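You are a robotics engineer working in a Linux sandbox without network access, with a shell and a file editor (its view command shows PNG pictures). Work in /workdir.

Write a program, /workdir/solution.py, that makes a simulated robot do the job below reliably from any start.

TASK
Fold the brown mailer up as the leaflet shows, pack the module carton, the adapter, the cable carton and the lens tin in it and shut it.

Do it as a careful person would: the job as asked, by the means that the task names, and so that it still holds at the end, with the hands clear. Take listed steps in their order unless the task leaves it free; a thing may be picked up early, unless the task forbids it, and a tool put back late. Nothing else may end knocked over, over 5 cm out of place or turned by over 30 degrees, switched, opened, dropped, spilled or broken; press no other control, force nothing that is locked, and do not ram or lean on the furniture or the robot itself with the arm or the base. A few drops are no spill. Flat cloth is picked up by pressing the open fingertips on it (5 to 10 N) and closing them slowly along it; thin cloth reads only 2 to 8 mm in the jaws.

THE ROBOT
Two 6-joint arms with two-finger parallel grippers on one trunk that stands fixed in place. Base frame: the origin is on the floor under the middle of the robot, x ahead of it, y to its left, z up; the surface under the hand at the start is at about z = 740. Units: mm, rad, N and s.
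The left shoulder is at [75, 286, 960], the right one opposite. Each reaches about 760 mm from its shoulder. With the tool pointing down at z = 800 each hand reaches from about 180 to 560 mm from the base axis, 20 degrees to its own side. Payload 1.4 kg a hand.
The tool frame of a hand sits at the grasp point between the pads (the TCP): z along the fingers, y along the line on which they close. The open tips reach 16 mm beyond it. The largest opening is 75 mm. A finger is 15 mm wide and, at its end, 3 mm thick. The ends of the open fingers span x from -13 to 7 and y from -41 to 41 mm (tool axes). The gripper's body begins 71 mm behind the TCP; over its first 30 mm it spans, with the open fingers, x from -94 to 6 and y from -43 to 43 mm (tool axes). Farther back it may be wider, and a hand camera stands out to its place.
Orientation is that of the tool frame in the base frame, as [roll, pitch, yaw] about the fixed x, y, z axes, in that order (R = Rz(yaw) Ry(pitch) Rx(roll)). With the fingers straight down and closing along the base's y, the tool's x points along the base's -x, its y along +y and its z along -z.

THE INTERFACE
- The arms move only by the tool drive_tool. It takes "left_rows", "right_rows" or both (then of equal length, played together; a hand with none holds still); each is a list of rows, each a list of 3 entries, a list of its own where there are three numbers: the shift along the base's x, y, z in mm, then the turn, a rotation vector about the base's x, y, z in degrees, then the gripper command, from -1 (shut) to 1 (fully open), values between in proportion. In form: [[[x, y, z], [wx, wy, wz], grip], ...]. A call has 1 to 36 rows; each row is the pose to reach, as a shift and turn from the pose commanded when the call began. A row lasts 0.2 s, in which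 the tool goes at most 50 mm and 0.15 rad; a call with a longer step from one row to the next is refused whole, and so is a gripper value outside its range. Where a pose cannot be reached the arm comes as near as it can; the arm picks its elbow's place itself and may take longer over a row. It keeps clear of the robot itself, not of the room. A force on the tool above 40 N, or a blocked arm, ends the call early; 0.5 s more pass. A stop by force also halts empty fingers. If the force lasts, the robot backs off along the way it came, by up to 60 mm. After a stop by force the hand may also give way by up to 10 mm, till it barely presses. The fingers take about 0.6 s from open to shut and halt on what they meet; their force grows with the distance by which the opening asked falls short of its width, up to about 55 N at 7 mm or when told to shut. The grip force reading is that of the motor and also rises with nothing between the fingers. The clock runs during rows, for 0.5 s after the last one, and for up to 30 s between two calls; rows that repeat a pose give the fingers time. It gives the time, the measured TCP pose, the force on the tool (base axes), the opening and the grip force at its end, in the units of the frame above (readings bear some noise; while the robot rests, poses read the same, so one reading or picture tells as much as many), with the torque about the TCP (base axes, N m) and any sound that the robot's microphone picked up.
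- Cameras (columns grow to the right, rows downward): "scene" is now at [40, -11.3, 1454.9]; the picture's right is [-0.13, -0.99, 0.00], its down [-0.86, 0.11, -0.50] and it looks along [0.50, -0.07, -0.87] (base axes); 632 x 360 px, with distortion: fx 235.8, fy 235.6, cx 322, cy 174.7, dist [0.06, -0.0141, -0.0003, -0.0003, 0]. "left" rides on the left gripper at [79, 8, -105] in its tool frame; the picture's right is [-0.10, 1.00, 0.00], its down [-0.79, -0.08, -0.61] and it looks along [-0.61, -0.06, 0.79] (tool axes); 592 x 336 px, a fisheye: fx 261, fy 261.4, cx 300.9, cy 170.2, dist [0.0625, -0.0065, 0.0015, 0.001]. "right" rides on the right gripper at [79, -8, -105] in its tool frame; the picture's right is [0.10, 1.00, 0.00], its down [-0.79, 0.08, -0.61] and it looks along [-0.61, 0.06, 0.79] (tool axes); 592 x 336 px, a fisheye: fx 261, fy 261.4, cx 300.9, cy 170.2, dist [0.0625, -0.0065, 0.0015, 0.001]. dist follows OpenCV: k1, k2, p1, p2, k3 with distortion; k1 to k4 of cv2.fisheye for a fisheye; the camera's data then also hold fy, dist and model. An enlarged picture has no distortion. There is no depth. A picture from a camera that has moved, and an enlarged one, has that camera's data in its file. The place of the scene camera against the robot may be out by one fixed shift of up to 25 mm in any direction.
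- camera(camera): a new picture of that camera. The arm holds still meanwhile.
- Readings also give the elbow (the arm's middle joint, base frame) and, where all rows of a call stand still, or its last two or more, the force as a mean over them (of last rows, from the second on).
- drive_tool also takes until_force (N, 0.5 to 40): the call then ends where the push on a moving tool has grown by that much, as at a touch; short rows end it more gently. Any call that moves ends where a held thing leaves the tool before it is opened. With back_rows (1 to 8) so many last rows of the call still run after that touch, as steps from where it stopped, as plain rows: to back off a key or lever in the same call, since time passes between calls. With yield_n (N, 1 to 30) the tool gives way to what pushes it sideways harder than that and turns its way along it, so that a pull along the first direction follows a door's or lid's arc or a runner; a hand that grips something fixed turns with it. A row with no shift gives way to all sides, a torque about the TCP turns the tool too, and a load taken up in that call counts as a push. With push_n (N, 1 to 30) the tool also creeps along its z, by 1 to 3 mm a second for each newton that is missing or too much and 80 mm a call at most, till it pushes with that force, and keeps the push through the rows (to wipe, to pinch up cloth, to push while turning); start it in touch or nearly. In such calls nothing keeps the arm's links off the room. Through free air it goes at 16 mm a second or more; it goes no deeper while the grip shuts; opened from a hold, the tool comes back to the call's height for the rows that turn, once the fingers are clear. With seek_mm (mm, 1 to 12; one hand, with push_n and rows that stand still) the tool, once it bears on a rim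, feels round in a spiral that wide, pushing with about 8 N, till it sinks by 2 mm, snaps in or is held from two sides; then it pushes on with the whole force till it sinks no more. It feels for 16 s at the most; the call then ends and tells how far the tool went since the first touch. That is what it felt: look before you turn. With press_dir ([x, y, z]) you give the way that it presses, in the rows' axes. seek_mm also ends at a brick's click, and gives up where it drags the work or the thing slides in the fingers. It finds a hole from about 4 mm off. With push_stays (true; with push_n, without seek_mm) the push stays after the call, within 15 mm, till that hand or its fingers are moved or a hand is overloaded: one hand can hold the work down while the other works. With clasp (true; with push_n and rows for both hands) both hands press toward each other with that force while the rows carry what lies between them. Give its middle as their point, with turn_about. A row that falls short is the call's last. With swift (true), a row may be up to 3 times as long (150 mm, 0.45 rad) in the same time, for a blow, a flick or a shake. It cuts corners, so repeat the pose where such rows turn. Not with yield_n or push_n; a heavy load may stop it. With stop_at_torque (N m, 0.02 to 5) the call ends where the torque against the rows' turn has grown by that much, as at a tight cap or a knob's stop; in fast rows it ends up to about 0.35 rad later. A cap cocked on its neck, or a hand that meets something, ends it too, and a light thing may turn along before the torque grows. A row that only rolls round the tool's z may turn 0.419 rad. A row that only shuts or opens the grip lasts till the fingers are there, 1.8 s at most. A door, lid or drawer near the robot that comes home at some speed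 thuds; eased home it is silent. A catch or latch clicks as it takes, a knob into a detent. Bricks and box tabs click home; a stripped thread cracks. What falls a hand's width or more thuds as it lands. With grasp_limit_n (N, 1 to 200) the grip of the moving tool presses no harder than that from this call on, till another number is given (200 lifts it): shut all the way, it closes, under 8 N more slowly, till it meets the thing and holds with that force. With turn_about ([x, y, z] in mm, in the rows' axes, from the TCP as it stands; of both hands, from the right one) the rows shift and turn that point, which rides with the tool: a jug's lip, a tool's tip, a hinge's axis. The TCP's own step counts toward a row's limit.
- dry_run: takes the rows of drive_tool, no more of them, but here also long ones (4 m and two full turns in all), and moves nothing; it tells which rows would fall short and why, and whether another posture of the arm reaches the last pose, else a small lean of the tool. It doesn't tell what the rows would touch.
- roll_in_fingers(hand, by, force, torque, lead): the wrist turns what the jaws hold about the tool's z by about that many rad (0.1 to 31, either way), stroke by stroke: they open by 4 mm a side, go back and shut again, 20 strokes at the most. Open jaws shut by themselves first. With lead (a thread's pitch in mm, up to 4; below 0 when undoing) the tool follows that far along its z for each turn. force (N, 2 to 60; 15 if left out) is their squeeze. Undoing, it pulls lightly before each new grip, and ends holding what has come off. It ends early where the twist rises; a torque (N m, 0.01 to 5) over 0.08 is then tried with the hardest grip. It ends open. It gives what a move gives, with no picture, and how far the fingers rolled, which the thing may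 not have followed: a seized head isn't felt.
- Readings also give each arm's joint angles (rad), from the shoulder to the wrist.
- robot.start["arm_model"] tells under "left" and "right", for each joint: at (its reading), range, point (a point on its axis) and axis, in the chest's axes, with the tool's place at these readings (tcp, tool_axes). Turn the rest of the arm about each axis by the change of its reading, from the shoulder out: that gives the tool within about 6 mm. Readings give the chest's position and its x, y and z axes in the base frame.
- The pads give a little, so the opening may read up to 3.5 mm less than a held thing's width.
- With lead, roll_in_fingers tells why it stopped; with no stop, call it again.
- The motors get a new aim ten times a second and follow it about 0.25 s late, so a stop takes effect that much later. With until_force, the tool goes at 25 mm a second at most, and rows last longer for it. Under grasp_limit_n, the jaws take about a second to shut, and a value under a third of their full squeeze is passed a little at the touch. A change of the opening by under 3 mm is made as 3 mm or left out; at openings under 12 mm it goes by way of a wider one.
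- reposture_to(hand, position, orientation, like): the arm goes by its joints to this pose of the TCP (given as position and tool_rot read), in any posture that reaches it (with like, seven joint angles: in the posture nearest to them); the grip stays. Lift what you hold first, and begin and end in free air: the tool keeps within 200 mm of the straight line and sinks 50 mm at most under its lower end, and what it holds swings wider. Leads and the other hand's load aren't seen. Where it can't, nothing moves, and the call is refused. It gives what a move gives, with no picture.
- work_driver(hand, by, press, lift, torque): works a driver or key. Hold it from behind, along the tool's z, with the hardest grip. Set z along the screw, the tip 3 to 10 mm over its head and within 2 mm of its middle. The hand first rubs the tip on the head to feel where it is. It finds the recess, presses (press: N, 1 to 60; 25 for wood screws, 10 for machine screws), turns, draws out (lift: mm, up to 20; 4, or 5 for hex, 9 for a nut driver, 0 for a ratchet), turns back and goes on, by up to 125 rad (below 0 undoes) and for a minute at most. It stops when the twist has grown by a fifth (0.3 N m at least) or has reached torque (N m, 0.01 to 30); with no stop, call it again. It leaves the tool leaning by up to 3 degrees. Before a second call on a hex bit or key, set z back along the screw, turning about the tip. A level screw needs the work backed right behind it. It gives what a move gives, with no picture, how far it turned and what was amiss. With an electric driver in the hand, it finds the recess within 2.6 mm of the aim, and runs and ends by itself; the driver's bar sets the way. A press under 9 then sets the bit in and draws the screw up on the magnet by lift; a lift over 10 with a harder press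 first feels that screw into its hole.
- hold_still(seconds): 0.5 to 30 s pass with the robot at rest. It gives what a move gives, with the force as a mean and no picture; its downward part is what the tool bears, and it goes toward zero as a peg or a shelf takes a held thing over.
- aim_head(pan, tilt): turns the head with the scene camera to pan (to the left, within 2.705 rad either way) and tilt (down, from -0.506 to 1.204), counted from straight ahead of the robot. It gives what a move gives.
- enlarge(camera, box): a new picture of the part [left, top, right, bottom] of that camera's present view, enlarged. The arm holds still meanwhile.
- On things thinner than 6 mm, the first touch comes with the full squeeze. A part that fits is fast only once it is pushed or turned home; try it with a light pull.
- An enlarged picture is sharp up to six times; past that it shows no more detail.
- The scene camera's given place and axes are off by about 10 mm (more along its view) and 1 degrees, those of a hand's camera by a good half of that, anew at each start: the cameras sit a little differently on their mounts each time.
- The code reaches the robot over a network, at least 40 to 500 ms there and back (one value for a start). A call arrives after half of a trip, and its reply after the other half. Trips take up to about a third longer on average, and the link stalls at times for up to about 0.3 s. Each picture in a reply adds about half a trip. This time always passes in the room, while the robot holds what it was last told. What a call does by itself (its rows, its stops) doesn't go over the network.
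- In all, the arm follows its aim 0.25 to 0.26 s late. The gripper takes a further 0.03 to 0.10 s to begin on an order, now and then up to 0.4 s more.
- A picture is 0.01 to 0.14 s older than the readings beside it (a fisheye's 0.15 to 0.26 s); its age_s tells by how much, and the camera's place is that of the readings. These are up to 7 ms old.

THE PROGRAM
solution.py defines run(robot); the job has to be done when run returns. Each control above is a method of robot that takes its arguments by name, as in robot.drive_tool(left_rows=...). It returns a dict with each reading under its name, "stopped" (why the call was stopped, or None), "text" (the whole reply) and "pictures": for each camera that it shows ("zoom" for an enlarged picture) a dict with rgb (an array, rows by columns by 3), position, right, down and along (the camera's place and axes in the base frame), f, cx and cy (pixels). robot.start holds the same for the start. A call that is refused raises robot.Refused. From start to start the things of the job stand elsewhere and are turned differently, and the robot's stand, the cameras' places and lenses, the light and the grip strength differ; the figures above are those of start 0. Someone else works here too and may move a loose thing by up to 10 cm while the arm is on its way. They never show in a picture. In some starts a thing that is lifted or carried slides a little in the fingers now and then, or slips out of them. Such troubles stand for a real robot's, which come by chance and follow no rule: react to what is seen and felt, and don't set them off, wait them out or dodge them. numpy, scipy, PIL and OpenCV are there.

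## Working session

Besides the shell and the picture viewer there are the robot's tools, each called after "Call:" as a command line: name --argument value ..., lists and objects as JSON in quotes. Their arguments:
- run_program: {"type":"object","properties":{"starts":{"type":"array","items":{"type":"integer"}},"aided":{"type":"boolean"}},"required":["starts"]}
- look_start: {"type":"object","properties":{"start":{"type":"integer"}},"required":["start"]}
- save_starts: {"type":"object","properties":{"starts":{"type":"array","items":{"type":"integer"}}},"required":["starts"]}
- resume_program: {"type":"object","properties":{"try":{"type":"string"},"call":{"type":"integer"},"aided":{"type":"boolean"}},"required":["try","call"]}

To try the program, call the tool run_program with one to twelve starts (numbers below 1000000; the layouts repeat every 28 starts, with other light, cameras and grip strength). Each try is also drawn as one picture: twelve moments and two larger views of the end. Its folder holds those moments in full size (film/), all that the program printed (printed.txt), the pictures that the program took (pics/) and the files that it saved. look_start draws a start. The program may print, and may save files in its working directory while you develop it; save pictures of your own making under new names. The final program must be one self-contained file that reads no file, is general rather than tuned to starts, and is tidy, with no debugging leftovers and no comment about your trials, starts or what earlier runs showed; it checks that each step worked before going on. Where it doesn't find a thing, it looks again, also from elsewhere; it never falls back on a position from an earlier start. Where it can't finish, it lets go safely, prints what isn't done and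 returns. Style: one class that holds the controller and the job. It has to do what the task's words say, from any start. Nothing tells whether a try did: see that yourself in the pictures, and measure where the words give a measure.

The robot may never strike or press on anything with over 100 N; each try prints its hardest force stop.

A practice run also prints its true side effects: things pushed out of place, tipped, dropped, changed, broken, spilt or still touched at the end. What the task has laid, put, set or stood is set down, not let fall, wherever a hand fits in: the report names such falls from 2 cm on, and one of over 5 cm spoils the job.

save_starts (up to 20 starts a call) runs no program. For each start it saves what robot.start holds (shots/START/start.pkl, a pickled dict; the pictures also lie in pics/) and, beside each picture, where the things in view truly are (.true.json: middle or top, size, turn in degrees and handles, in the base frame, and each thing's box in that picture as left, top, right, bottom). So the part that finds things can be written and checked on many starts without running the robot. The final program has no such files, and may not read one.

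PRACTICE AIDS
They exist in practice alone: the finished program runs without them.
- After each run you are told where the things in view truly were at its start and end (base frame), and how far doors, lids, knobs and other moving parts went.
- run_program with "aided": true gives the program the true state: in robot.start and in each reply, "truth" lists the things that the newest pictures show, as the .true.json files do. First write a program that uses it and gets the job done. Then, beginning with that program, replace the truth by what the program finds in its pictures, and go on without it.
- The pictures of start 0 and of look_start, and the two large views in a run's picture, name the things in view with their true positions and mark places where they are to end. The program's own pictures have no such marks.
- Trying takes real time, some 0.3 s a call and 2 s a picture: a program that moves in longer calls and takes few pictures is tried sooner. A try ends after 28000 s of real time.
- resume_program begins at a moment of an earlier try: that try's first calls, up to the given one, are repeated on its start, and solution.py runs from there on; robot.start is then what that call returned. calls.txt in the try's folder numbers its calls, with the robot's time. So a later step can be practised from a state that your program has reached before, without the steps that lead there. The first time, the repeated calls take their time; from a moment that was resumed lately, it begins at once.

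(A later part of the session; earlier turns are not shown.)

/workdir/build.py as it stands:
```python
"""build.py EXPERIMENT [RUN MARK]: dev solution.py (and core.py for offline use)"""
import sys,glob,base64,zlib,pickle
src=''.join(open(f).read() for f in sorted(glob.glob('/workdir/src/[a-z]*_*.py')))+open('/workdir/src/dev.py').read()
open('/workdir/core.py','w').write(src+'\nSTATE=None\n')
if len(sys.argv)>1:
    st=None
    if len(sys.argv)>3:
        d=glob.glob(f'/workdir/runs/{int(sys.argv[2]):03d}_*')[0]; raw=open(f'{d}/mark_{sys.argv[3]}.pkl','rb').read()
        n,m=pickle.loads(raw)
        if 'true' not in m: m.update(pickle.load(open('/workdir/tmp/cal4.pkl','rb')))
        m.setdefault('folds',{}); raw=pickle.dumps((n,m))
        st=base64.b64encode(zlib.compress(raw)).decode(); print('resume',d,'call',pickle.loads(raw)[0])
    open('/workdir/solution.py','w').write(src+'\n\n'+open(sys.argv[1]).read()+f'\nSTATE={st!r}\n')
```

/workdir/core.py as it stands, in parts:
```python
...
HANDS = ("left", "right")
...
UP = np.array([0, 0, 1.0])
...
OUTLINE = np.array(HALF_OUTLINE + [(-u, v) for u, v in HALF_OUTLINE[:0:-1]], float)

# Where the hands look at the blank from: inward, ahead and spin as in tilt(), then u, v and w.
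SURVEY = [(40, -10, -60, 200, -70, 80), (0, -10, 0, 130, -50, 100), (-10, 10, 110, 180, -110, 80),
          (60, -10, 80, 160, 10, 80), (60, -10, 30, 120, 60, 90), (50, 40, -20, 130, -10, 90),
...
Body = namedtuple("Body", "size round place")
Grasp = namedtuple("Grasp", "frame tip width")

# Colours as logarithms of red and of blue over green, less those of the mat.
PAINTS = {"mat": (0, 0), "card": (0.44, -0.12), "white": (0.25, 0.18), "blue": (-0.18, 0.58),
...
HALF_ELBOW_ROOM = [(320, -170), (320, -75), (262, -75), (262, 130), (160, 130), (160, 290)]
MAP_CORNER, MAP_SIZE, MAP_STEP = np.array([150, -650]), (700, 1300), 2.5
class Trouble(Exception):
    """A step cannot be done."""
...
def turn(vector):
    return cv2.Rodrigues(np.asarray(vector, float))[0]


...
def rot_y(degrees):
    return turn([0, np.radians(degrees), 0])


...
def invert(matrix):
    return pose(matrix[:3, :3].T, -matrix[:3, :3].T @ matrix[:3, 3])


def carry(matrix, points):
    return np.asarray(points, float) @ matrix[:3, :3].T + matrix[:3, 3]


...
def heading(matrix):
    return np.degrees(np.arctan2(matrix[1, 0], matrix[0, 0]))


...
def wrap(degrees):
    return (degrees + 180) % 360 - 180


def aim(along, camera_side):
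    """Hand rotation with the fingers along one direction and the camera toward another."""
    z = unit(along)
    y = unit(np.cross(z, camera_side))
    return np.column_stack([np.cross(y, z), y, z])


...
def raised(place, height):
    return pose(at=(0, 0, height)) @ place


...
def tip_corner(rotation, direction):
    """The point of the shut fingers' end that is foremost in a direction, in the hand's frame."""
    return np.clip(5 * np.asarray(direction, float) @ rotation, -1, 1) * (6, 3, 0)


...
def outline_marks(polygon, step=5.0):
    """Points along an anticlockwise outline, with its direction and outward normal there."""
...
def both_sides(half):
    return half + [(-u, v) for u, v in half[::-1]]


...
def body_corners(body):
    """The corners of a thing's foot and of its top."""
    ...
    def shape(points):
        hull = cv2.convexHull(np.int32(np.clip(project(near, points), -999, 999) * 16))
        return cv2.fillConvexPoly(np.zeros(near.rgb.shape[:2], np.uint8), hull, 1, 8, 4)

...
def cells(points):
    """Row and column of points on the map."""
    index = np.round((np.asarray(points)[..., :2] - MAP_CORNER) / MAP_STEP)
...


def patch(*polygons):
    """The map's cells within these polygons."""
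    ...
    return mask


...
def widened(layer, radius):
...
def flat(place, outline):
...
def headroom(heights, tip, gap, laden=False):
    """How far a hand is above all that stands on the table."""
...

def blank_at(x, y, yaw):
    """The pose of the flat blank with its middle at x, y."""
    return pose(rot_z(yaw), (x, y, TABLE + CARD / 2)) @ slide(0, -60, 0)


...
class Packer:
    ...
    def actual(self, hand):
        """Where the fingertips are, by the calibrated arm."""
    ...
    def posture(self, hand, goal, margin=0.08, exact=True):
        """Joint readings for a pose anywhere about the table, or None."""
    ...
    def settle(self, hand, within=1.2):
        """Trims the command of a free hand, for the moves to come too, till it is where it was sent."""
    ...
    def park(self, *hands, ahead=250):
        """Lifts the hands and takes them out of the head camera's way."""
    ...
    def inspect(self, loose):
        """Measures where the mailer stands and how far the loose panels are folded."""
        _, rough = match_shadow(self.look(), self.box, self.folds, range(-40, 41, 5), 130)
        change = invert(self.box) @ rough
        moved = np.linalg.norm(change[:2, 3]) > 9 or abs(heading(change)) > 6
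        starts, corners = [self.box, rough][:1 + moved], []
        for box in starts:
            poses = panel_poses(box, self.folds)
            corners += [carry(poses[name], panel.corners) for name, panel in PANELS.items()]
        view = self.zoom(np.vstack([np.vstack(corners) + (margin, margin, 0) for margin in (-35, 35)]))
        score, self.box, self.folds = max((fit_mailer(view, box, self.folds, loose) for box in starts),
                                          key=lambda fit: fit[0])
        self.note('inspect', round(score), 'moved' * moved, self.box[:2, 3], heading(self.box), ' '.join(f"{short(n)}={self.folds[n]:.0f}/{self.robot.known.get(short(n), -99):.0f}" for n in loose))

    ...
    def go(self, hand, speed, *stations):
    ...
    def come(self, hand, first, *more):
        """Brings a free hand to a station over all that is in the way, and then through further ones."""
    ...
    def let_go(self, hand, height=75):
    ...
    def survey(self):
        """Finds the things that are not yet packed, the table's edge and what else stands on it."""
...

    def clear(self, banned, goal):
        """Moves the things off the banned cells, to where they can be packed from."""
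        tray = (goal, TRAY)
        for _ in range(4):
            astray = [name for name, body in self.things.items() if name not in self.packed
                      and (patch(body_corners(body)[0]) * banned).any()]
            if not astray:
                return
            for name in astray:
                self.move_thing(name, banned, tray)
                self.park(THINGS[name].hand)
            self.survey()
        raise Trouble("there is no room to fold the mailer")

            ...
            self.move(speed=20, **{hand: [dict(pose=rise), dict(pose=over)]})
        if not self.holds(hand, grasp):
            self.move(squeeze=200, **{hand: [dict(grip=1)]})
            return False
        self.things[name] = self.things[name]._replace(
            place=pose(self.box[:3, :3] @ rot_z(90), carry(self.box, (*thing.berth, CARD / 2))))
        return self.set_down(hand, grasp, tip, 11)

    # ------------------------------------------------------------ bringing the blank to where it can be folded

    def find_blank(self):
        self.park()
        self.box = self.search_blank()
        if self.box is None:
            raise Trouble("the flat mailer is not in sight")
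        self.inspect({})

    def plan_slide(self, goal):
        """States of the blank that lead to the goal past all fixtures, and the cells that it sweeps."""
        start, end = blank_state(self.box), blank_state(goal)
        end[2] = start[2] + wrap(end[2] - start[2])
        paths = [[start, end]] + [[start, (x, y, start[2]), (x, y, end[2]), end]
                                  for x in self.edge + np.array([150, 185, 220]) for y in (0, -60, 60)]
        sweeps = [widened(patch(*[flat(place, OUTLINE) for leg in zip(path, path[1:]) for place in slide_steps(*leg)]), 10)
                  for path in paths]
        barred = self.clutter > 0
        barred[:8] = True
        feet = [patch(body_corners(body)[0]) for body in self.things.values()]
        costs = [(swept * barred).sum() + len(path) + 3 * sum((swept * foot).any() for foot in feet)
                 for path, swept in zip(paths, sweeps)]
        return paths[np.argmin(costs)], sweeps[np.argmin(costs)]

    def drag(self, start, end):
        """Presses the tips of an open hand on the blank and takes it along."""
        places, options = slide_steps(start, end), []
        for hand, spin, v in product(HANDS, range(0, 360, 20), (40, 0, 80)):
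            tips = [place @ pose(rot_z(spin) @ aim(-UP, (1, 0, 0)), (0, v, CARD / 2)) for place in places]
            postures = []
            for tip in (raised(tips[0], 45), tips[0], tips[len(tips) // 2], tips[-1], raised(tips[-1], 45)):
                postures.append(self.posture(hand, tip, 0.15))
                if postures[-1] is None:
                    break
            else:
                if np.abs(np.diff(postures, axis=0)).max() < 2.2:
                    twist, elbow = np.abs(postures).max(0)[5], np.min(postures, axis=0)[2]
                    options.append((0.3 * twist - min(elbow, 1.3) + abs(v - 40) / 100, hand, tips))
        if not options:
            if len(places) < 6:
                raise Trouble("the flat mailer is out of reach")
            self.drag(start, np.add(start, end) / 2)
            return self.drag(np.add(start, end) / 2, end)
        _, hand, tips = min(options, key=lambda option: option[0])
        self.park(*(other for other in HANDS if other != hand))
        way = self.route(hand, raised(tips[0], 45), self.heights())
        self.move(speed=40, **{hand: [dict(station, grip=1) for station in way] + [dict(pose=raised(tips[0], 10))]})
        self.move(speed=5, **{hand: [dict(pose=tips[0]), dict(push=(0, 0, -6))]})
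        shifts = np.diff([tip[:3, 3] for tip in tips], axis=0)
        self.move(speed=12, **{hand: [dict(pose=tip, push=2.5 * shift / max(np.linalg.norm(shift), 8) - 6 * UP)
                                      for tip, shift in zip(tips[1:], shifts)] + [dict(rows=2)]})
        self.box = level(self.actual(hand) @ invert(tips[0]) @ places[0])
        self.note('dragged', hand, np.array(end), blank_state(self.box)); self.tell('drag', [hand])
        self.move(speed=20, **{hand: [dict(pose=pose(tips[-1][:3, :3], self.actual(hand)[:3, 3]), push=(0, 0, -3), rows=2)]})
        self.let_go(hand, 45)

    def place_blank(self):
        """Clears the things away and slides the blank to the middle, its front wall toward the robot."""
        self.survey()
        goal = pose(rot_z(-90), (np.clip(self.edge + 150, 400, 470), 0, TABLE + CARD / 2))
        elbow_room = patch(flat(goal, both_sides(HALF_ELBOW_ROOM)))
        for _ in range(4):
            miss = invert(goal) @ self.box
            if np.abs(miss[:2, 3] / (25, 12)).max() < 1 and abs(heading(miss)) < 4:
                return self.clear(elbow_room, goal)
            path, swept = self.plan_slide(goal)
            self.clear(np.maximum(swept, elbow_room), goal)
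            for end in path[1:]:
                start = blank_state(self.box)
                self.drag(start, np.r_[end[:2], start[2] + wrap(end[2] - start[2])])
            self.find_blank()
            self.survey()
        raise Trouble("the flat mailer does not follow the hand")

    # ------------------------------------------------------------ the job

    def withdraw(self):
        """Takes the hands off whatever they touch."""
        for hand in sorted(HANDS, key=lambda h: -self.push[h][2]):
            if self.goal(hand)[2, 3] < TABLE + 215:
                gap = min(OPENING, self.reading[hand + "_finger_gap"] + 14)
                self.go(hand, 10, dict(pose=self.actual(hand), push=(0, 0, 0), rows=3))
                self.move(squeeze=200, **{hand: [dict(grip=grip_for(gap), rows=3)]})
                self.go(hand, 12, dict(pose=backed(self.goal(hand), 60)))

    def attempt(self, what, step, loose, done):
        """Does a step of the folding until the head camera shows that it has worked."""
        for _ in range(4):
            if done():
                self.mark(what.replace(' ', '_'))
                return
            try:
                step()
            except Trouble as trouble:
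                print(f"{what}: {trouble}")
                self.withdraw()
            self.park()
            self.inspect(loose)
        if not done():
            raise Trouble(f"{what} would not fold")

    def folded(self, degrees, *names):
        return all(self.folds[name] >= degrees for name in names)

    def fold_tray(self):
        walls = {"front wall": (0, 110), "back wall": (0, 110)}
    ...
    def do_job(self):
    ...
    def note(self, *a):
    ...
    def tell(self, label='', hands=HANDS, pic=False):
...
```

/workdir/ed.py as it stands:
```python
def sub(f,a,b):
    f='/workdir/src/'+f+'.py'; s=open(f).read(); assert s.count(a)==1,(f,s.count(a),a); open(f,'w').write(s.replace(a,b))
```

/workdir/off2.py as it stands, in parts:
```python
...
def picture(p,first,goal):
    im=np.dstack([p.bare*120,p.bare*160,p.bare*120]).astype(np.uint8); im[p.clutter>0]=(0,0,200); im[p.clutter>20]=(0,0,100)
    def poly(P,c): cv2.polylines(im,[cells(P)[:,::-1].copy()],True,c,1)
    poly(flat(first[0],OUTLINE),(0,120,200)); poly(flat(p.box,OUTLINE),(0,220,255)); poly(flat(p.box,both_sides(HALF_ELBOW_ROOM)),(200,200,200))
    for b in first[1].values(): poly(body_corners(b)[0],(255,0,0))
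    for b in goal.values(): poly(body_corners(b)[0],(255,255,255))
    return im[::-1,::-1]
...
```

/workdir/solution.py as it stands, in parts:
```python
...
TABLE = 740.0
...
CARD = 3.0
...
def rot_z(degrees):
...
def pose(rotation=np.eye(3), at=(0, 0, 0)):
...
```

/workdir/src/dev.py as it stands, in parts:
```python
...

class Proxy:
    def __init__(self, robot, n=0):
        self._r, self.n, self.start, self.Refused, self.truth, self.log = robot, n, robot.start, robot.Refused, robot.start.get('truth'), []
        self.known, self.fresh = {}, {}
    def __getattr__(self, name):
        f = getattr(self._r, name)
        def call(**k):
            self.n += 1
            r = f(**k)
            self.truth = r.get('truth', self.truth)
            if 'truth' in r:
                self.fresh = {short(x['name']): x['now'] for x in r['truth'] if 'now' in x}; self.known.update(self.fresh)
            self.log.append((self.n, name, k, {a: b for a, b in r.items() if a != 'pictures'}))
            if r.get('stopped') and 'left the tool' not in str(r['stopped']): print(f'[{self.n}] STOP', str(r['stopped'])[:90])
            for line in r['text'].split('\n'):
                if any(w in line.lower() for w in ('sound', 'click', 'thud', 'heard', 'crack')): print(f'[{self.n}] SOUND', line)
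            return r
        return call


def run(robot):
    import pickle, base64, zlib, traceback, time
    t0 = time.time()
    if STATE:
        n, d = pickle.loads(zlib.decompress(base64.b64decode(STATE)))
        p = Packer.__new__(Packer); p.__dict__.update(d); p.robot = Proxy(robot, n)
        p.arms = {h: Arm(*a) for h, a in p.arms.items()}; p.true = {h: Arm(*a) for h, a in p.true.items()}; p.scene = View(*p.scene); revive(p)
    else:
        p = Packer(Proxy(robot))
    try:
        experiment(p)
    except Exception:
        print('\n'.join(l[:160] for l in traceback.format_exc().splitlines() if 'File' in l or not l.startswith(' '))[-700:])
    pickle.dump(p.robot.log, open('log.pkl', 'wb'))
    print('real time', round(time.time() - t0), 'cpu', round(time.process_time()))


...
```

```bash
cd /workdir && python3 - <<'E'
from ed import sub
sub('e_slide','''        goal = pose(rot_z(-90), (np.clip(self.edge + 150, 400, 470), 0, TABLE + CARD / 2))
''','''        ahead = max(395, self.edge + 144) if self.edge < 275 else self.edge + 88
        goal = pose(rot_z(-90), (ahead, 0, TABLE + CARD / 2))
''')
sub('e_slide','(25, 12)','(25, 8)')
sub('e_slide','''its front wall toward the robot."""''','''its front wall toward the robot:
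        either with room for a finger on the table before it, or out over the table's edge."""''')
s=open('src/dev.py').read()
s='''
import builtins
def print(*a, **k):
    with open('notes.txt', 'a') as f: builtins.print(*a, file=f)
'''.join(s.split('\n\n\nclass Proxy',1)[0:1]+['\n\nclass Proxy'+s.split('\n\n\nclass Proxy',1)[1]]).replace("\nimport builtins","\n\n\nimport builtins, os").replace("    with open('notes.txt', 'a') as f: builtins.print(*a, file=f)","    if __name__ == 'core': return builtins.print(*a)\n    with open('notes.txt', 'a') as f: builtins.print(*a, file=f)")
s=s.replace("""        print('\\n'.join(l[:160] for l in traceback.format_exc().splitlines() if 'File' in l or not l.startswith(' '))[-700:])""","""        print(traceback.format_exc()); builtins.print(p.robot.n, ' '.join(x.name for x in traceback.extract_tb(__import__('sys').exc_info()[2])[2:]), traceback.format_exc().splitlines()[-1][:200])""")
s=s.replace("    print('real time'","    builtins.print('real time'")
open('src/dev.py','w').write(s)
s=open('build.py').read()
s=s.replace("d=glob.glob(f'/workdir/runs/{int(sys.argv[2]):03d}_*')[0];","r=sys.argv[2].split(':'); d=glob.glob(f'/workdir/runs/{int(r[0]):03d}_start'+(r[1] if r[1:] else '*'))[0];")
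open('build.py','w').write(s)
E
cat > x.py <<'E'
def experiment(p):
    p.do_job()
E
python3 build.py x.py && python3 -c "import ast;ast.parse(open('solution.py').read())" && timeout 500 python3 off2.py 1 21 5 2>&1 | tail -40
```

```text
start 1 edge 330.0
[0] move module carton to [520.0, 320.0] 2.6
[0] move adapter to [610.0, 230.0] 37.9
[0] dragged right [480.0, -60.0, 57.44] [479.4, -59.12, 57.56]
[0] dragged right [480.0, -60.0, -90.0] [479.36, -59.14, -89.87]
[0] dragged right [478.0, 0.0, -90.0] [478.59, -0.96, -90.12]
  cpu 4 sim 88.0
  packed module carton top 209
  packed adapter top 211
[0] move cable carton to [520.0, -280.0] 2.36
  packed cable carton top 225
  packed lens tin top 204
  cpu 6 sim 221.0
start 21 edge 270.0
[0] move module carton to [580.0, 305.0] 0.82
[0] move adapter to [610.0, 215.0] -8.58
[0] dragged right [474.0, 0.0, -90.0] [474.59, -0.97, -90.13]
  cpu 2 sim 68.60000000000001
  packed module carton top 210
  packed adapter top 210
  packed cable carton top 207
  packed lens tin top 202
  cpu 3 sim 177.20000000000002
start 5 edge 262.5
[0] move cable carton to [415.0, -385.0] -13.32
[0] dragged left [466.5, 0.0, 270.0] [465.69, -0.76, -90.13]
  cpu 1 sim 42.400000000000006
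  packed module carton top 208
[0] move adapter to [520.0, 275.0] -3.06
  packed adapter top 222
  packed cable carton top 203
  packed lens tin top 202
  cpu 3 sim 175.8
```

Call:
run_program --starts '[1,21,4]' --aided true

```text
start 1: the program ran to its end; ended at 168 s after 81 calls; force stops 0; side effects: none; picture: runs/056_start1/film.png
truly, at the start (base frame, mm): brown mailer middle [480.0, -51.0, 741.0], turned 58.0 degrees; module carton middle [521.0, 236.0, 752.0], turned -141.0 degrees; brown mailer inside top [476.0, -49.0, 743.0], turned 58.0 degrees; adapter middle [720.0, 74.0, 749.0], turned 66.0 degrees; cable carton middle [653.0, -279.0, 748.0], turned 140.0 degrees; lens tin middle [410.0, -397.0, 750.0], turned -25.0 degrees; brown mailer lid middle [336.0, 39.0, 741.0], turned to -0.0 degrees (shut 90.0, open 0.0); brown mailer tuck flap middle [268.0, 82.0, 741.0], turned to -0.0 degrees (shut 90.0, open 0.0); brown mailer left inner wall middle [378.0, -213.0, 741.0], turned to 0.0 degrees (shut 90.0, open 0.0); brown mailer left wall top middle [395.0, -186.0, 741.0], turned to 0.0 degrees (shut 90.0, open 0.0); brown mailer right lid wing middle [393.0, 131.0, 741.0], turned to 0.0 degrees (shut 90.0, open 0.0); brown mailer left outer wall middle [412.0, -159.0, 741.0], turned to -0.0 degrees (shut 90.0, open 0.0); brown mailer back wall middle [407.0, -6.0, 741.0], turned to -0.0 degrees (shut 90.0, open 0.0); brown mailer left back ear middle [345.0, -108.0, 741.0], turned to 0.0 degrees (shut 90.0, open 0.0); brown mailer left lid wing middle [278.0, -52.0, 741.0], turned to 0.0 degrees (shut 90.0, open 0.0); brown mailer right back ear middle [472.0, 95.0, 741.0], turned to 0.0 degrees (shut 90.0, open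 0.0)
truly, at the end (base frame, mm): brown mailer middle [487.0, -46.0, 742.0], turned 58.0 degrees; module carton middle [516.0, 327.0, 752.0], turned -87.0 degrees; brown mailer inside top [484.0, -44.0, 743.0], turned 58.0 degrees; adapter middle [746.0, 168.0, 749.0], turned 70.0 degrees; cable carton middle [653.0, -279.0, 748.0], turned 140.0 degrees; lens tin middle [410.0, -397.0, 750.0], turned -25.0 degrees; power lead middle [455.0, 407.0, 742.0]; power lead middle [455.0, 502.0, 742.0]; brown mailer left inner wall middle [385.0, -209.0, 742.0], turned to -0.0 degrees (shut 90.0, open 0.0); brown mailer left wall top middle [402.0, -182.0, 742.0], turned to -0.0 degrees (shut 90.0, open 0.0); brown mailer left outer wall middle [419.0, -154.0, 742.0], turned to 0.0 degrees (shut 90.0, open 0.0); brown mailer right lid wing middle [401.0, 136.0, 742.0], turned to 0.1 degrees (shut 90.0, open 0.0); brown mailer left back ear middle [352.0, -103.0, 742.0], turned to 0.1 degrees (shut 90.0, open 0.0); brown mailer tuck flap middle [276.0, 87.0, 742.0], turned to -0.0 degrees (shut 90.0, open 0.0); brown mailer left front ear middle [495.0, -193.0, 742.0], turned to 0.0 degrees (shut 90.0, open 0.0); power plug middle [569.0, 383.0, 746.0], turned -90.0 degrees
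truly, parts that move: brown mailer lid turns from 90 (shut) to 0 (open) degrees: -0 at the start, -0 to -0 on the way, 0 at the end; brown mailer tuck flap turns from 90 (shut) to 0 (open) degrees: -0 at the start, -0 to -0 on the way, -0 at the end; brown mailer left inner wall turns from 90 (shut) to 0 (open) degrees: 0 at the start, 0 to 0 on the way, -0 at the end; brown mailer left wall top turns from 90 (shut) to 0 (open) degrees: 0 at the start, 0 to 0 on the way, -0 at the end; brown mailer right lid wing turns from 90 (shut) to 0 (open) degrees: 0 at the start, 0 to 0.1 on the way, 0.1 at the end; brown mailer left outer wall turns from 90 (shut) to 0 (open) degrees: -0 at the start, -0 to -0 on the way, 0 at the end; brown mailer back wall turns from 90 (shut) to 0 (open) degrees: -0 at the start, -0 to -0 on the way, 0 at the end; brown mailer left back ear turns from 90 (shut) to 0 (open) degrees: 0 at the start, 0 to 0.1 on the way, 0.1 at the end
81 do_job place_blank find_blank inspect TypeError: can't multiply sequence by non-int of type 'numpy.bool'
real time 100 cpu 18

start 21: the program ran to its end; ended at 138 s after 84 calls; force stops 0; side effects: none; picture: runs/056_start21/film.png
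truly, at the start (base frame, mm): brown mailer middle [389.0, -119.0, 741.0], turned -108.0 degrees; module carton middle [498.0, 149.0, 752.0], turned -65.0 degrees; brown mailer inside top [393.0, -120.0, 743.0], turned -108.0 degrees; adapter middle [727.0, 163.0, 749.0], turned 147.0 degrees; cable carton middle [517.0, -385.0, 748.0], turned -88.0 degrees; lens tin middle [450.0, -445.0, 750.0], turned -79.0 degrees; power lead middle [405.0, 452.0, 742.0]; power lead middle [405.0, 357.0, 742.0]; brown mailer right outer wall middle [351.0, -240.0, 741.0], turned to -0.0 degrees (shut 90.0, open 0.0); power plug middle [519.0, 428.0, 746.0], turned -90.0 degrees; power plug middle [519.0, 477.0, 746.0], turned -90.0 degrees; brown mailer right wall top middle [341.0, -271.0, 741.0], turned to 0.0 degrees (shut 90.0, open 0.0); brown mailer right front ear middle [273.0, -208.0, 741.0], turned to -0.0 degrees (shut 90.0, open 0.0); power plug middle [519.0, 382.0, 746.0], turned -90.0 degrees; power plug middle [519.0, 525.0, 746.0], turned -90.0 degrees; brown mailer right inner wall middle [331.0, -301.0, 741.0], turned to 0.0 degrees (shut 90.0, open 0.0)
truly, at the end (base frame, mm): brown mailer middle [393.0, -101.0, 742.0], turned -107.0 degrees; module carton middle [585.0, 309.0, 752.0], turned -89.0 degrees; brown mailer inside top [397.0, -102.0, 743.0], turned -107.0 degrees; adapter middle [619.0, 218.0, 749.0], turned 157.0 degrees; cable carton middle [517.0, -385.0, 748.0], turned -88.0 degrees; lens tin middle [450.0, -445.0, 750.0], turned -79.0 degrees; brown mailer right inner wall middle [336.0, -284.0, 742.0], turned to 0.0 degrees (shut 90.0, open 0.0); power lead middle [405.0, 452.0, 742.0]; power lead middle [405.0, 357.0, 742.0];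 brown mailer right wall top middle [346.0, -253.0, 742.0], turned to 0.0 degrees (shut 90.0, open 0.0); brown mailer right outer wall middle [355.0, -222.0, 742.0], turned to -0.0 degrees (shut 90.0, open 0.0); brown mailer right front ear middle [277.0, -190.0, 742.0], turned to -0.0 degrees (shut 90.0, open 0.0); brown mailer right back ear middle [438.0, -240.0, 742.0], turned to 0.0 degrees (shut 90.0, open 0.0); power plug middle [519.0, 382.0, 746.0], turned -90.0 degrees; power plug middle [519.0, 428.0, 746.0], turned -90.0 degrees; power plug middle [519.0, 333.0, 746.0], turned -90.0 degrees
truly, parts that move: brown mailer right outer wall turns from 90 (shut) to 0 (open) degrees: -0 at the start, -0 to -0 on the way, -0 at the end; brown mailer right wall top turns from 90 (shut) to 0 (open) degrees: 0 at the start, 0 to 0 on the way, 0 at the end; brown mailer right front ear turns from 90 (shut) to 0 (open) degrees: -0 at the start, -0 to -0 on the way, -0 at the end; brown mailer right inner wall turns from 90 (shut) to 0 (open) degrees: 0 at the start, 0 to 0 on the way, 0 at the end; brown mailer right back ear turns from 90 (shut) to 0 (open) degrees: 0 at the start, 0 to 0 on the way, 0 at the end; brown mailer left front ear turns from 90 (shut) to 0 (open) degrees: -0 at the start, -0 to -0 on the way, 0 at the end; brown mailer left inner wall turns from 90 (shut) to 0 (open) degrees: 0 at the start, 0 to 0 on the way, 0 at the end; brown mailer left wall top turns from 90 (shut) to 0 (open) degrees: 0 at the start, 0 to 0.2 on the way, 0.2 at the end
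84 do_job place_blank find_blank inspect TypeError: can't multiply sequence by non-int of type 'numpy.bool'
real time 86 cpu 15

start 4: the program ran to its end; ended at 106 s after 69 calls; force stops 0; side effects: none; picture: runs/056_start4/film.png
truly, at the start (base frame, mm): brown mailer middle [469.0, -13.0, 741.0], turned -95.0 degrees; module carton middle [560.0, 412.0, 752.0], turned -91.0 degrees; brown mailer inside top [473.0, -14.0, 743.0], turned -95.0 degrees; adapter middle [460.0, 298.0, 749.0], turned -128.0 degrees; cable carton middle [516.0, -383.0, 748.0], turned 75.0 degrees; lens tin middle [606.0, -279.0, 750.0], turned -121.0 degrees; brown mailer left front ear middle [395.0, 113.0, 741.0], turned to -0.0 degrees (shut 90.0, open 0.0); brown mailer left inner wall middle [486.0, 177.0, 741.0], turned to 0.0 degrees (shut 90.0, open 0.0); brown mailer left wall top middle [483.0, 146.0, 741.0], turned to 0.0 degrees (shut 90.0, open 0.0); brown mailer left outer wall middle [480.0, 114.0, 741.0], turned to -0.0 degrees (shut 90.0, open 0.0); brown mailer front wall middle [384.0, -6.0, 741.0], turned to 0.0 degrees (shut 90.0, open 0.0); brown mailer left back ear middle [563.0, 98.0, 741.0], turned to 0.0 degrees (shut 90.0, open 0.0); brown mailer back wall middle [554.0, -21.0, 741.0], turned to -0.0 degrees (shut 90.0, open 0.0); brown mailer right front ear middle [374.0, -125.0, 741.0], turned to -0.0 degrees (shut 90.0, open 0.0); brown mailer left lid wing middle [648.0, 79.0, 741.0], turned to 0.0 degrees (shut 90.0, open 0.0); brown mailer right inner wall middle [451.0, -204.0, 741.0], turned to 0.0 degrees (shut 90.0, open 0.0)
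truly, at the end (base frame, mm): brown mailer middle [464.0, -12.0, 742.0], turned -95.0 degrees; module carton middle [560.0, 412.0, 752.0], turned -91.0 degrees; brown mailer inside top [468.0, -12.0, 743.0], turned -95.0 degrees; adapter middle [467.0, 334.0, 749.0], turned -86.0 degrees; cable carton middle [516.0, -383.0, 748.0], turned 75.0 degrees; lens tin middle [606.0, -279.0, 750.0], turned -121.0 degrees; power lead middle [455.0, 507.0, 742.0]; brown mailer right inner wall middle [446.0, -203.0, 742.0], turned to -0.0 degrees (shut 90.0, open 0.0); power lead middle [455.0, 602.0, 742.0]; brown mailer right front ear middle [369.0, -124.0, 742.0], turned to 0.1 degrees (shut 90.0, open 0.0); brown mailer right wall top middle [449.0, -171.0, 742.0], turned to -0.0 degrees (shut 90.0, open 0.0); brown mailer left front ear middle [391.0, 115.0, 742.0], turned to 0.1 degrees (shut 90.0, open 0.0); brown mailer left inner wall middle [481.0, 179.0, 742.0], turned to -0.0 degrees (shut 90.0, open 0.0); power plug middle [569.0, 483.0, 746.0], turned -90.0 degrees; brown mailer right outer wall middle [452.0, -139.0, 742.0], turned to 0.1 degrees (shut 90.0, open 0.0); brown mailer left wall top middle [478.0, 147.0, 742.0], turned to -0.0 degrees (shut 90.0, open 0.0)
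truly, parts that move: brown mailer left front ear turns from 90 (shut) to 0 (open) degrees: -0 at the start, -0 to 0.1 on the way, 0.1 at the end; brown mailer left inner wall turns from 90 (shut) to 0 (open) degrees: 0 at the start, 0 to 0 on the way, -0 at the end; brown mailer left wall top turns from 90 (shut) to 0 (open) degrees: 0 at the start, 0 to 0 on the way, -0 at the end; brown mailer left outer wall turns from 90 (shut) to 0 (open) degrees: -0 at the start, -0 to 0.1 on the way, 0.1 at the end; brown mailer front wall turns from 90 (shut) to 0 (open) degrees: 0 at the start, 0 to 0 on the way, 0 at the end; brown mailer left back ear turns from 90 (shut) to 0 (open) degrees: 0 at the start, 0 to 0 on the way, 0 at the end; brown mailer back wall turns from 90 (shut) to 0 (open) degrees: -0 at the start, -0 to -0 on the way, -0 at the end; brown mailer right front ear turns from 90 (shut) to 0 (open) degrees: -0 at the start, -0 to 0.2 on the way, 0.1 at the end
69 do_job place_blank find_blank inspect TypeError: can't multiply sequence by non-int of type 'numpy.bool'
real time 68 cpu 13
```

```bash
cd /workdir && for s in 1 21 4; do echo == $s; grep -v '^ \|Traceback' runs/056_start$s/notes.txt | grep -v 'spot .* None 0.[89]' | cut -c1-170; done
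```

```text
== 1
[28] calibration 15 10.68 [-2.62, -2.24, -0.5] [-0.89, 1.38, -0.47] [480.68, -56.29] 57.52
[28] calibration 16 0.84 [-2.66, -2.24, -0.51] [-1.05, 1.38, -0.58] [480.58, -57.03] 57.46
MARK cal call 28 clock 44.2
[38]    spot module carton left 0.95 [524.67, 228.33] 38.67
[41]    holds 40.8 42 22.9
[42]    holds 40.8 42 23.1
[42] move module carton to [520.0, 320.0] 2.61
[49]    holds 40.8 42 23.7
[54]    spot adapter left 0 None None
[65] dragged right [482.5, -60.0, 57.46] [477.82, -54.73, 58.78]
[65] drag:  box[484,-53,741] 58 t0 | r at[0,40,1] err[3,7,-1] F[-2,5,5]
[70] dragged right [482.5, -60.0, -90.0] [448.99, -67.22, -87.85]
[70] drag:  | r at[0,40,4] err[7,-34,3] F[0,-1,8]
[75] dragged right [480.5, 0.0, -90.0] [481.18, -11.16, -91.32]
[75] drag:  box[487,-46,741] 58 t0 | r at[0,40,1] err[11,1,-1] F[6,-5,6]
TypeError: can't multiply sequence by non-int of type 'numpy.bool'

== 21
[28] calibration 15 0.81 [1.78, -1.13, 0.29] [0.3, 0.86, -2.64] [380.71, -122.35] -107.93
[28] calibration 16 0.89 [1.84, -1.12, 0.29] [0.2, 0.9, -2.64] [379.09, -122.37] -107.97
MARK cal call 28 clock 35.1
[38]    spot module carton left 0.95 [489.67, 144.33] -65.33
[44]    holds 40.9 42 20.8
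[45]    holds 40.9 42 20.7
[45] move module carton to [580.0, 305.0] 0.78
[49]    holds 40.9 42 20.8
[54]    spot adapter left 0.86 [722.0, 155.67] 151.0
[57]    holds 61.1 58 20.3
[58]    holds 61.1 58 20.9
[58] move adapter to [610.0, 215.0] -8.61
[65]    holds 61.1 58 20.9
[78] dragged right [474.0, 0.0, -90.0] [471.08, -11.25, -91.31]
[78] drag:  box[393,-101,742] -107 t0 | r at[0,40,1] err[11,-3,0] F[4,0,7]
TypeError: can't multiply sequence by non-int of type 'numpy.bool'

== 4
[28] calibration 16 0.76 [-2.86, -1.0, -0.39] [-2.05, -0.23, 3.97] [477.16, -13.04] -95.24
[28] calibration 16 0.83 [-2.9, -1.01, -0.4] [-2.12, -0.21, 3.96] [477.79, -13.13] -95.23
MARK cal call 28 clock 37.7
[38]    spot adapter left 0.88 [470.33, 298.0] 53.0
[42]    holds 39.3 40 25.0
[43]    holds 39.3 40 25.2
[43] move adapter to [475.0, 335.0] 4.66
[50]    holds 39.3 40 24.4
[63] dragged right [485.5, 0.0, -90.0] [491.19, -2.5, -90.12]
[63] drag:  box[464,-12,741] -95 t0 | r at[0,0,1] err[2,6,0] F[0,6,5]
TypeError: can't multiply sequence by non-int of type 'numpy.bool'
```

View /workdir/runs/056_start21/film.png

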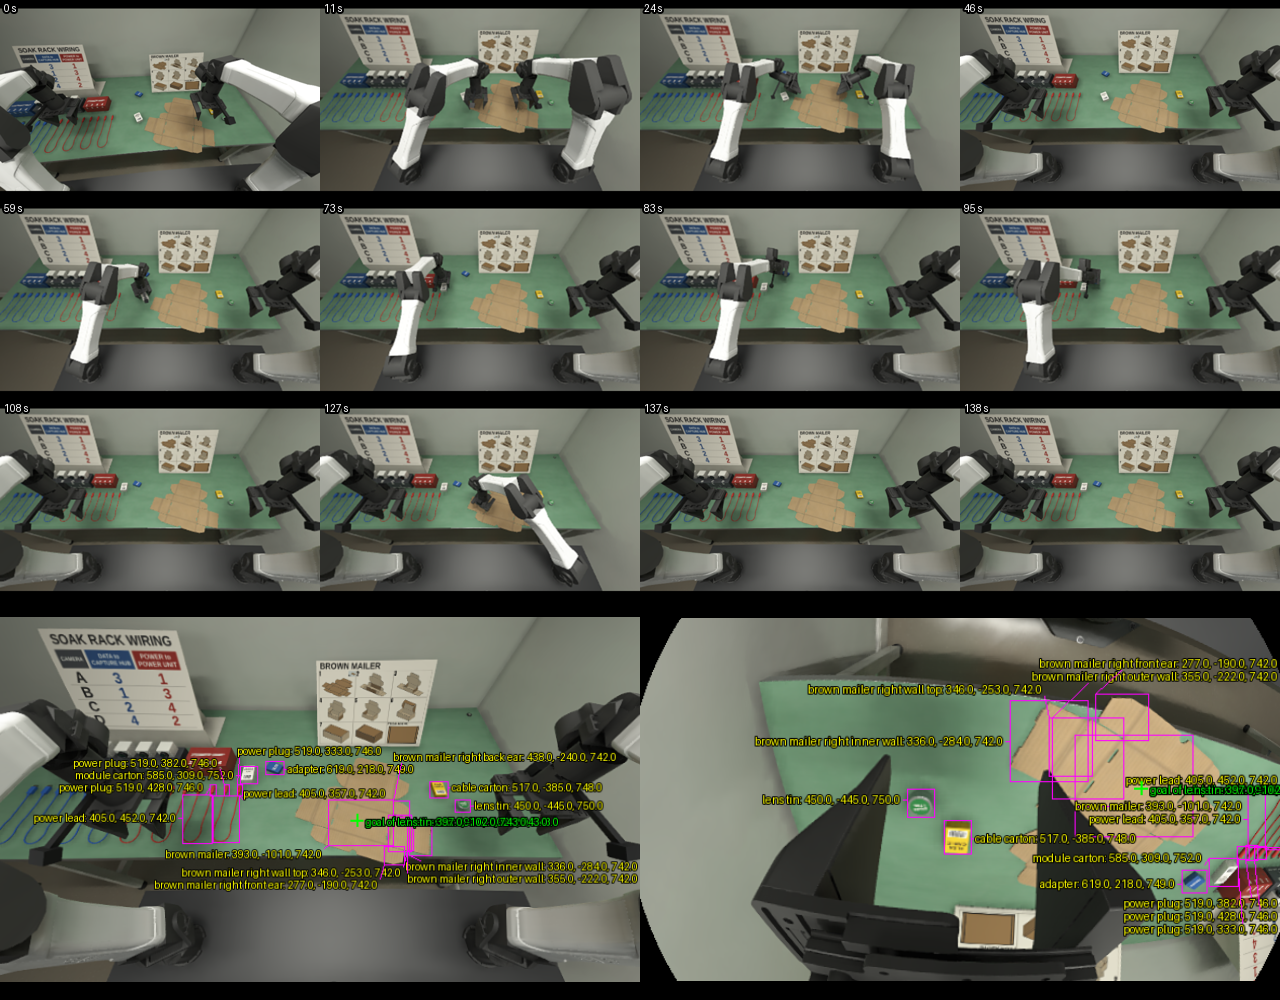

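```bash
cd /workdir && python3 - <<'E'
from ed import sub
s=open('src/ab_items.py').read()
s=s[:s.index('def blank_at(')]+'''# ---------------------------------------------------------------- pushing the flat blank
# Places on the table are complex numbers here; those on the blank count from its middle.

def spot_of(points):
    return np.asarray(points)[..., 0] + 1j * np.asarray(points)[..., 1]


def point_of(spots, height=TABLE):
    return np.stack([np.real(spots), np.imag(spots), np.full(np.shape(spots), height)], -1)


def make_pushes():
    """Ways to push with a fingertip on a straight piece of the blank's rim: where the tip lands, where
    it bears, and the blank's shift and turn along the way, as friction all over its face makes them."""
    def distance(point):
        return -cv2.pointPolygonTest(np.float32(OUTLINE), point[:2].tolist(), True)

    rows, shares = [], np.linspace(0, 1, 7)
    for point, along, outward in zip(*outline_marks(OUTLINE, 17)):
        if all(13 < distance(point + 15 * outward + side * along) < 16.5 for side in (-8, 0, 8)):
            contact, out = spot_of(point - BLANK_MIDDLE), spot_of(outward)
            for slant, length in product((-0.4, 0, 0.4), (8, 15, 25, 40, 60, 90, 130, 180, 250)):
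                force = -out * np.exp(1j * slant)
                spin = (np.conj(contact) * force).imag / BLANK_RADIUS**2
                way = shares * length / abs(force + 1j * spin * contact)
                rows.append((contact + 15 * out, contact + 5 * out, length,
                             force * way * np.exp(0.5j * spin * way) * np.sinc(spin * way / (2 * np.pi)), spin * way))
    return Push(*map(np.array, zip(*rows)))


PUSHES = make_pushes()


def blank_state(box):
    return spot_of(carry(box, BLANK_MIDDLE)), np.radians(heading(box))


def blank_at(middle, yaw):
    return pose(rot_z(np.degrees(yaw)), point_of(middle, TABLE + CARD / 2)) @ pose(at=-BLANK_MIDDLE)


def pushed(middle, yaw, stages):
    """The blank's middle and yaw and the fingertip's place at these stages of every push."""
    middles, yaws = middle + np.exp(1j * yaw) * PUSHES.shift[:, stages], yaw + PUSHES.turn[:, stages]
    return middles, yaws, middles + np.exp(1j * yaws) * PUSHES.bearing[:, None]


def blank_miss(middle, yaw, goal):
    """How far the blank is from its goal; up to 9 is near enough."""
    shift, spin = middle - blank_state(goal)[0], wrap(np.degrees(yaw) - heading(goal))
    return np.sqrt(shift.real**2 + (0.4 * shift.imag) ** 2 + (2.2 * spin) ** 2)
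'''
open('src/ab_items.py','w').write(s)
sub('a_head','''
# Where the hands look at''','''BLANK_MIDDLE, BLANK_RADIUS = np.array([0, 56.0, 0]), 145.0

# Where the hands look at''')
sub('a_head','''Grasp = namedtuple("Grasp", "frame tip width")
''','''Grasp = namedtuple("Grasp", "frame tip width")
Push = namedtuple("Push", "landing bearing length shift turn")
''')
open('src/e_slide.py','w').write('''
    # ------------------------------------------------------------ bringing the blank to where it can be folded

    def rank_pushes(self, goal):
        """The pushes that can be made, by how near they and a further one bring the blank to its goal."""
        bases = [spot_of(self.true[hand].points[0]) for hand in HANDS]
        rim = spot_of(outline_marks(OUTLINE, 25)[0] - BLANK_MIDDLE)
        fixtures, things = self.clutter > 0, patch(*(body_corners(body)[0] for body in self.things.values()))

        def within_reach(tips):
            near = np.any([(np.abs(tips - base) < 610).all(1) for base in bases], axis=0)
            return near & (tips.real.min(1) > max(300, self.edge + 22))

        def crowding(layer, spots, margin):
            room = cv2.distanceTransform(np.uint8(layer == 0), cv2.DIST_L2, 3) * MAP_STEP
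            depth = np.maximum(0, margin - room[tuple(np.moveaxis(cells(point_of(spots)), -1, 0))]).max(2)
            return np.maximum(0, depth[:, 1:] - depth[:, :1]).mean(1)

        middles, yaws, tips = pushed(*blank_state(self.box), slice(None))
        rims = middles[..., None] + np.exp(1j * yaws)[..., None] * rim
        costs = (0.35 * blank_miss(middles[:, -1], yaws[:, -1], goal) + 0.04 * PUSHES.length
                 + 6 * crowding(fixtures, rims, 30) + crowding(things, rims, 15)
                 + 3 * np.maximum(0, min(self.edge + 110, middles[0, 0].real) - middles.real.min(1)))
        usable = np.flatnonzero(within_reach(tips))
        for index in usable:
            state = middles[index, -1], yaws[index, -1]
            later, turned, tips = pushed(*state, [0, 3, 6])
            misses = blank_miss(later[:, -1], turned[:, -1], goal) + 4 + 0.08 * PUSHES.length
            costs[index] += misses[within_reach(tips)].min(initial=blank_miss(*state, goal))
        return usable[np.argsort(costs[usable])]

    def pushing_hand(self, tips, facing):
        """A hand and its rotation for a push along these places; its flat side is toward the card."""
        heights = self.heights()
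        for degrees in (0, 18, 32):
            options = []
            for hand, spin in product(HANDS, range(0, 360, 30)):
                outward = np.degrees(np.angle(tips.mean() - spot_of(self.true[hand].points[0])))
                rotation = rot_z(outward) @ rot_y(-degrees) @ rot_z(spin) @ aim(-UP, (-1, 0, 0))
                if abs(np.angle(spot_of(rotation[:, 0]) / facing)) > 1.7:
                    continue
                places = [pose(rotation, point) for point in point_of(tips)]
                postures = [self.posture(hand, place, 0.15) for place in
                            (raised(places[0], 45), places[0], places[len(places) // 2], places[-1], raised(places[-1], 45))]
                if (all(angles is not None for angles in postures) and np.abs(np.diff(postures, axis=0)).max() < 1.5
                        and min(headroom(heights, place, 0) for place in places) > -8):
                    options.append((np.abs(postures).max(0)[5] - 2 * min(np.min(postures, axis=0)[2], 1.3), hand, rotation))
            if options:
                return min(options, key=lambda option: option[0])[1:]
        return None

    def push_blank(self, goal, elbow_room):
        """Makes the best push toward the goal with a fingertip on the table, if nothing has to be moved for it."""
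        middle, yaw = blank_state(self.box)
        for index in self.rank_pushes(goal)[:30]:
            middles, yaws, tips = (stages[index] for stages in pushed(middle, yaw, slice(None)))
            tips = np.r_[middle + np.exp(1j * yaw) * PUSHES.landing[index], tips]
            choice = self.pushing_hand(tips, (tips[1] - tips[0]) * np.exp(1j * (yaws[3] - yaw)))
            if choice is not None:
                break
        else:
            raise Trouble("the flat mailer is out of reach")
        places = [blank_at(*state) for state in zip(middles, yaws)]
        swept = widened(patch(*(flat(place, OUTLINE) for place in places)), 5)
        if self.in_the_way(swept):
            return self.clear(np.maximum(widened(swept, 25), elbow_room), goal)
        hand, rotation = choice
        part = tip_corner(rotation, -UP)
        stations = [pose(rotation, point - rotation @ part * UP) for point in point_of(tips)]
        self.come(hand, dict(pose=raised(stations[0], 45), grip=-1), dict(pose=raised(stations[0], 10)))
        self.settle(hand, 2.5)
        self.go(hand, 4, dict(pose=stations[0], push=-2.5 * UP))
        self.go(hand, 9, *[dict(pose=station, push=point_of(2.5 * step / abs(step), -2.5))
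                           for station, step in zip(stations[1:], np.diff(tips))], dict(rows=2))
        self.tell(f'push {PUSHES.bearing[index]:.0f} {PUSHES.length[index]}', [hand])
        self.go(hand, 12, dict(pose=pose(at=point_of(0.8 * (tips[0] - tips[1]) * np.exp(1j * (yaws[-1] - yaw)), 3))
                               @ self.actual(hand), push=(0, 0, 0)))
        self.let_go(hand, 40)
        self.box = places[-1]
        self.park()
        self.inspect({})
        now = blank_state(self.box)
        self.note('   from', np.array([middle.real, middle.imag, np.degrees(yaw)]), 'meant', np.array([(middles[-1] - middle).real, (middles[-1] - middle).imag, np.degrees(yaws[-1] - yaw)]), 'got', np.array([(now[0] - middle).real, (now[0] - middle).imag, wrap(np.degrees(now[1] - yaw))]))

    def place_blank(self):
        """Clears the things away and pushes the blank to the middle, its front wall toward the robot:
        either with room for a finger on the table before it, or out over the table's edge."""
        self.survey()
        ahead = max(395, self.edge + 144) if self.edge < 275 else self.edge + 88
        goal = pose(rot_z(-90), (ahead, 0, TABLE + CARD / 2))
        elbow_room = patch(flat(goal, both_sides(HALF_ELBOW_ROOM)))
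        for _ in range(30):
            if blank_miss(*blank_state(self.box), goal) < 9:
                self.survey()
                return self.clear(elbow_room, goal)
            self.push_blank(goal, elbow_room)
        raise Trouble("the flat mailer cannot be brought to its place")
''')
sub('d_pack','''    def clear(self, banned, goal):''','''    def in_the_way(self, banned):
        return [name for name, body in self.things.items()
                if name not in self.packed and (patch(body_corners(body)[0]) * banned).any()]

    def clear(self, banned, goal):''')
sub('d_pack','''            astray = [name for name, body in self.things.items() if name not in self.packed
                      and (patch(body_corners(body)[0]) * banned).any()]
''','''            astray = self.in_the_way(banned)
''')
sub('b_ctl',"'moved' * moved","'moved' * int(moved)")
s=open('off2.py').read()
s=s.replace("    return p\n","""    rng=np.random.default_rng(s); p.was=p.box
    def inspect(loose):
        a,b=blank_state(p.was),blank_state(p.box); d=b[0]-a[0]; t=np.radians(wrap(np.degrees(b[1]-a[1]))); m=np.hypot(abs(d),140*t)
        n=rng.normal(size=3)*(0.1*m+1.5); p.box=p.was=blank_at(b[0]+n[0]+1j*n[1],b[1]+n[2]/140); p.path.append(p.box)
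    p.inspect=inspect; p.path=[]
    return p
""",1).replace("    for b in first[1]","    for b in p.path[:-1]: poly(flat(b,OUTLINE),(60,90,60))\n    for b in first[1]")
open('off2.py','w').write(s)
E
python3 build.py && python3 -c "
from core import *
print(len(PUSHES.length)//27, np.unique(np.round(PUSHES.bearing+56j)))
m=cv2.moments(np.float32(OUTLINE)); print(m['m01']/m['m00'], np.sqrt((m['mu20']+m['mu02'])/m['m00']))" && timeout 550 python3 off2.py 1 21 5 12 13 24 15 2>&1 | grep -v packed | cut -c1-140
```

```text
59 [-226. -30.j -226. +30.j -223.  -8.j -223.  +8.j -207. -56.j -207. +56.j
 -187. -57.j -187. +57.j -151. -80.j -151. +80.j -141.+173.j -141.+191.j
 -136.-108.j -136.+108.j -136.+154.j -128.+141.j -124.+210.j -109.-116.j
  -86.+259.j  -83.-119.j  -82.+269.j  -76.+276.j  -66.+280.j  -63.-119.j
  -51.+281.j  -43.-119.j  -34.+281.j  -23.-119.j  -17.+281.j    0.+281.j
   17.+281.j   23.-119.j   34.+281.j   43.-119.j   51.+281.j   63.-119.j
   66.+280.j   76.+276.j   82.+269.j   83.-119.j   86.+259.j  109.-116.j
  124.+210.j  128.+141.j  136.-108.j  136.+108.j  136.+154.j  141.+173.j
  141.+191.j  151. -80.j  151. +80.j  187. -57.j  187. +57.j  207. -56.j
  207. +56.j  223.  -8.j  223.  +8.j  226. -30.j  226. +30.j]
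57.27766273134637 142.31063794700646
start 1 edge 330.0
[0] move module carton to [520.0, 320.0] 2.6
[0] move adapter to [610.0, 230.0] 37.9
[0] move cable carton to [520.0, -385.0] -10.57
[0]    from [433.48, -26.42, 57.44] meant [60.18, -119.68, -47.88] got [66.84, -103.83, -45.27]
[0]    from [500.32, -130.26, 12.16] meant [51.5, 67.22, -35.51] got [33.74, 79.55, -33.02]
[0]    from [534.06, -50.7, -20.86] meant [-85.15, 79.04, -44.02] got [-94.45, 89.11, -41.43]
[0] move adapter to [430.0, 320.0] 3.23
[0]    from [439.61, 38.41, -62.29] meant [34.56, -43.76, -24.65] got [37.41, -43.48, -22.48]
[0]    from [477.02, -5.08, -84.77] meant [-4.13, 8.46, -4.23] got [-6.27, 7.99, -4.81]
  cpu 11 sim 186.4
  cpu 12 sim 299.0
start 21 edge 270.0
[0]    from [432.41, -139.67, -107.97] meant [41.84, 48.93, 25.3] got [45.58, 64.68, 17.68]
[0] move module carton to [580.0, 305.0] 0.82
[0] move adapter to [610.0, 215.0] -8.58
[0]    from [477.99, -74.99, -90.29] meant [-1.59, 57.66, 3.73] got [10.79, 57.31, 1.33]
[0]    from [488.78, -17.68, -88.96] meant [-13.4, 17.72, -2.63] got [-16.46, 13.59, -2.98]
  cpu 5 sim 90.60000000000001
  cpu 7 sim 201.20000000000002
start 5 edge 262.5
[0] move adapter to [415.0, 410.0] 17.34
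[0] move cable carton to [415.0, -385.0] -13.32
[0]    from [436.86, -16.02, 161.58] meant [22.85, 130.72, 39.2] got [8.52, 107.06, 37.38]
[0]    from [445.38, 91.05, -161.04] meant [43.41, -138.41, 42.73] got [51.56, -116.4, 43.6]
[0]    from [496.94, -25.36, -117.43] meant [-36.86, 26.39, 23.95] got [-41.78, 19.4, 26.68]
  cpu 6 sim 104.0
  cpu 7 sim 214.20000000000002
start 12 edge 265.0
[0]    from [479.34, -159.03, -28.05] meant [-67.86, 167.64, -34.0] got [-68.0, 190.03, -27.5]
[0] move module carton to [430.0, 320.0] 2.97
[0]    from [411.34, 31.0, -55.55] meant [44.95, -52.76, -33.87] got [53.86, -32.85, -39.94]
[0]    from [465.2, -1.85, -95.49] meant [0.69, 12.15, 4.46] got [-1.27, 8.01, 4.33]
  cpu 5 sim 72.8
[0] move cable carton to [520.0, -355.0] -6.56
  cpu 7 sim 206.4
start 13 edge 317.5
[0] move cable carton to [520.0, -325.0] -3.05
[0] move lens tin to [430.0, -325.0] -3.8
[0]    from [459.87, 69.83, 36.82] meant [62.96, -116.82, -39.2] got [95.6, -171.82, -32.19]
[0]    from [555.47, -101.98, 4.63] meant [-9.59, 113.18, -45.42] got [-8.38, 136.09, -42.67]
[0]    from [547.09, 34.1, -38.04] meant [-71.46, 56.5, -46.42] got [-42.14, 57.01, -49.81]
[0]    from [504.96, 91.11, -87.85] meant [-42.87, -41.16, -1.67] got [-38.55, -37.94, -2.75]
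[0]    from [466.41, 53.17, -90.61] meant [0.48, -37.41, 2.68] got [-0.83, -33.6, 4.2]
[0]    from [465.58, 19.57, -86.4] meant [-6.52, -16.93, -3.52] got [-8.26, -18.22, -6.11]
  cpu 8 sim 140.8
[0] move module carton to [520.0, 365.0] 7.9
[0] move adapter to [520.0, 320.0] 2.41
  cpu 10 sim 307.0
start 24 edge 227.5
[0] move module carton to [430.0, 365.0] 10.34
[0] move cable carton to [505.0, -340.0] -5.36
[0] move lens tin to [415.0, -370.0] -11.39
[0]    from [420.81, 61.85, -34.91] meant [2.69, -105.61, -42.11] got [24.64, -100.03, -49.84]
[0]    from [445.45, -38.18, -84.75] meant [-1.02, 24.62, -5.76] got [-1.83, 23.15, -6.16]
[0]    from [443.62, -15.03, -90.92] meant [5.57, 12.91, 0.98] got [7.32, 9.17, 2.13]
  cpu 5 sim 106.0
  cpu 5 sim 215.4
start 15 edge 280.0
[0]    from [506.49, 137.49, -70.13] meant [-65.05, -27.57, -34.07] got [-82.82, -39.2, -32.07]
[0] move cable carton to [430.0, -325.0] -3.88
[0] move lens tin to [535.0, -310.0] -1.26
[0]    from [423.67, 98.29, -102.2] meant [-6.38, -94.21, 16.66] got [-12.56, -88.02, 20.55]
[0]    from [411.11, 10.27, -81.66] meant [14.53, -9.55, -7.84] got [8.63, -5.4, -8.83]
  cpu 4 sim 89.2
  cpu 5 sim 207.60000000000002
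```

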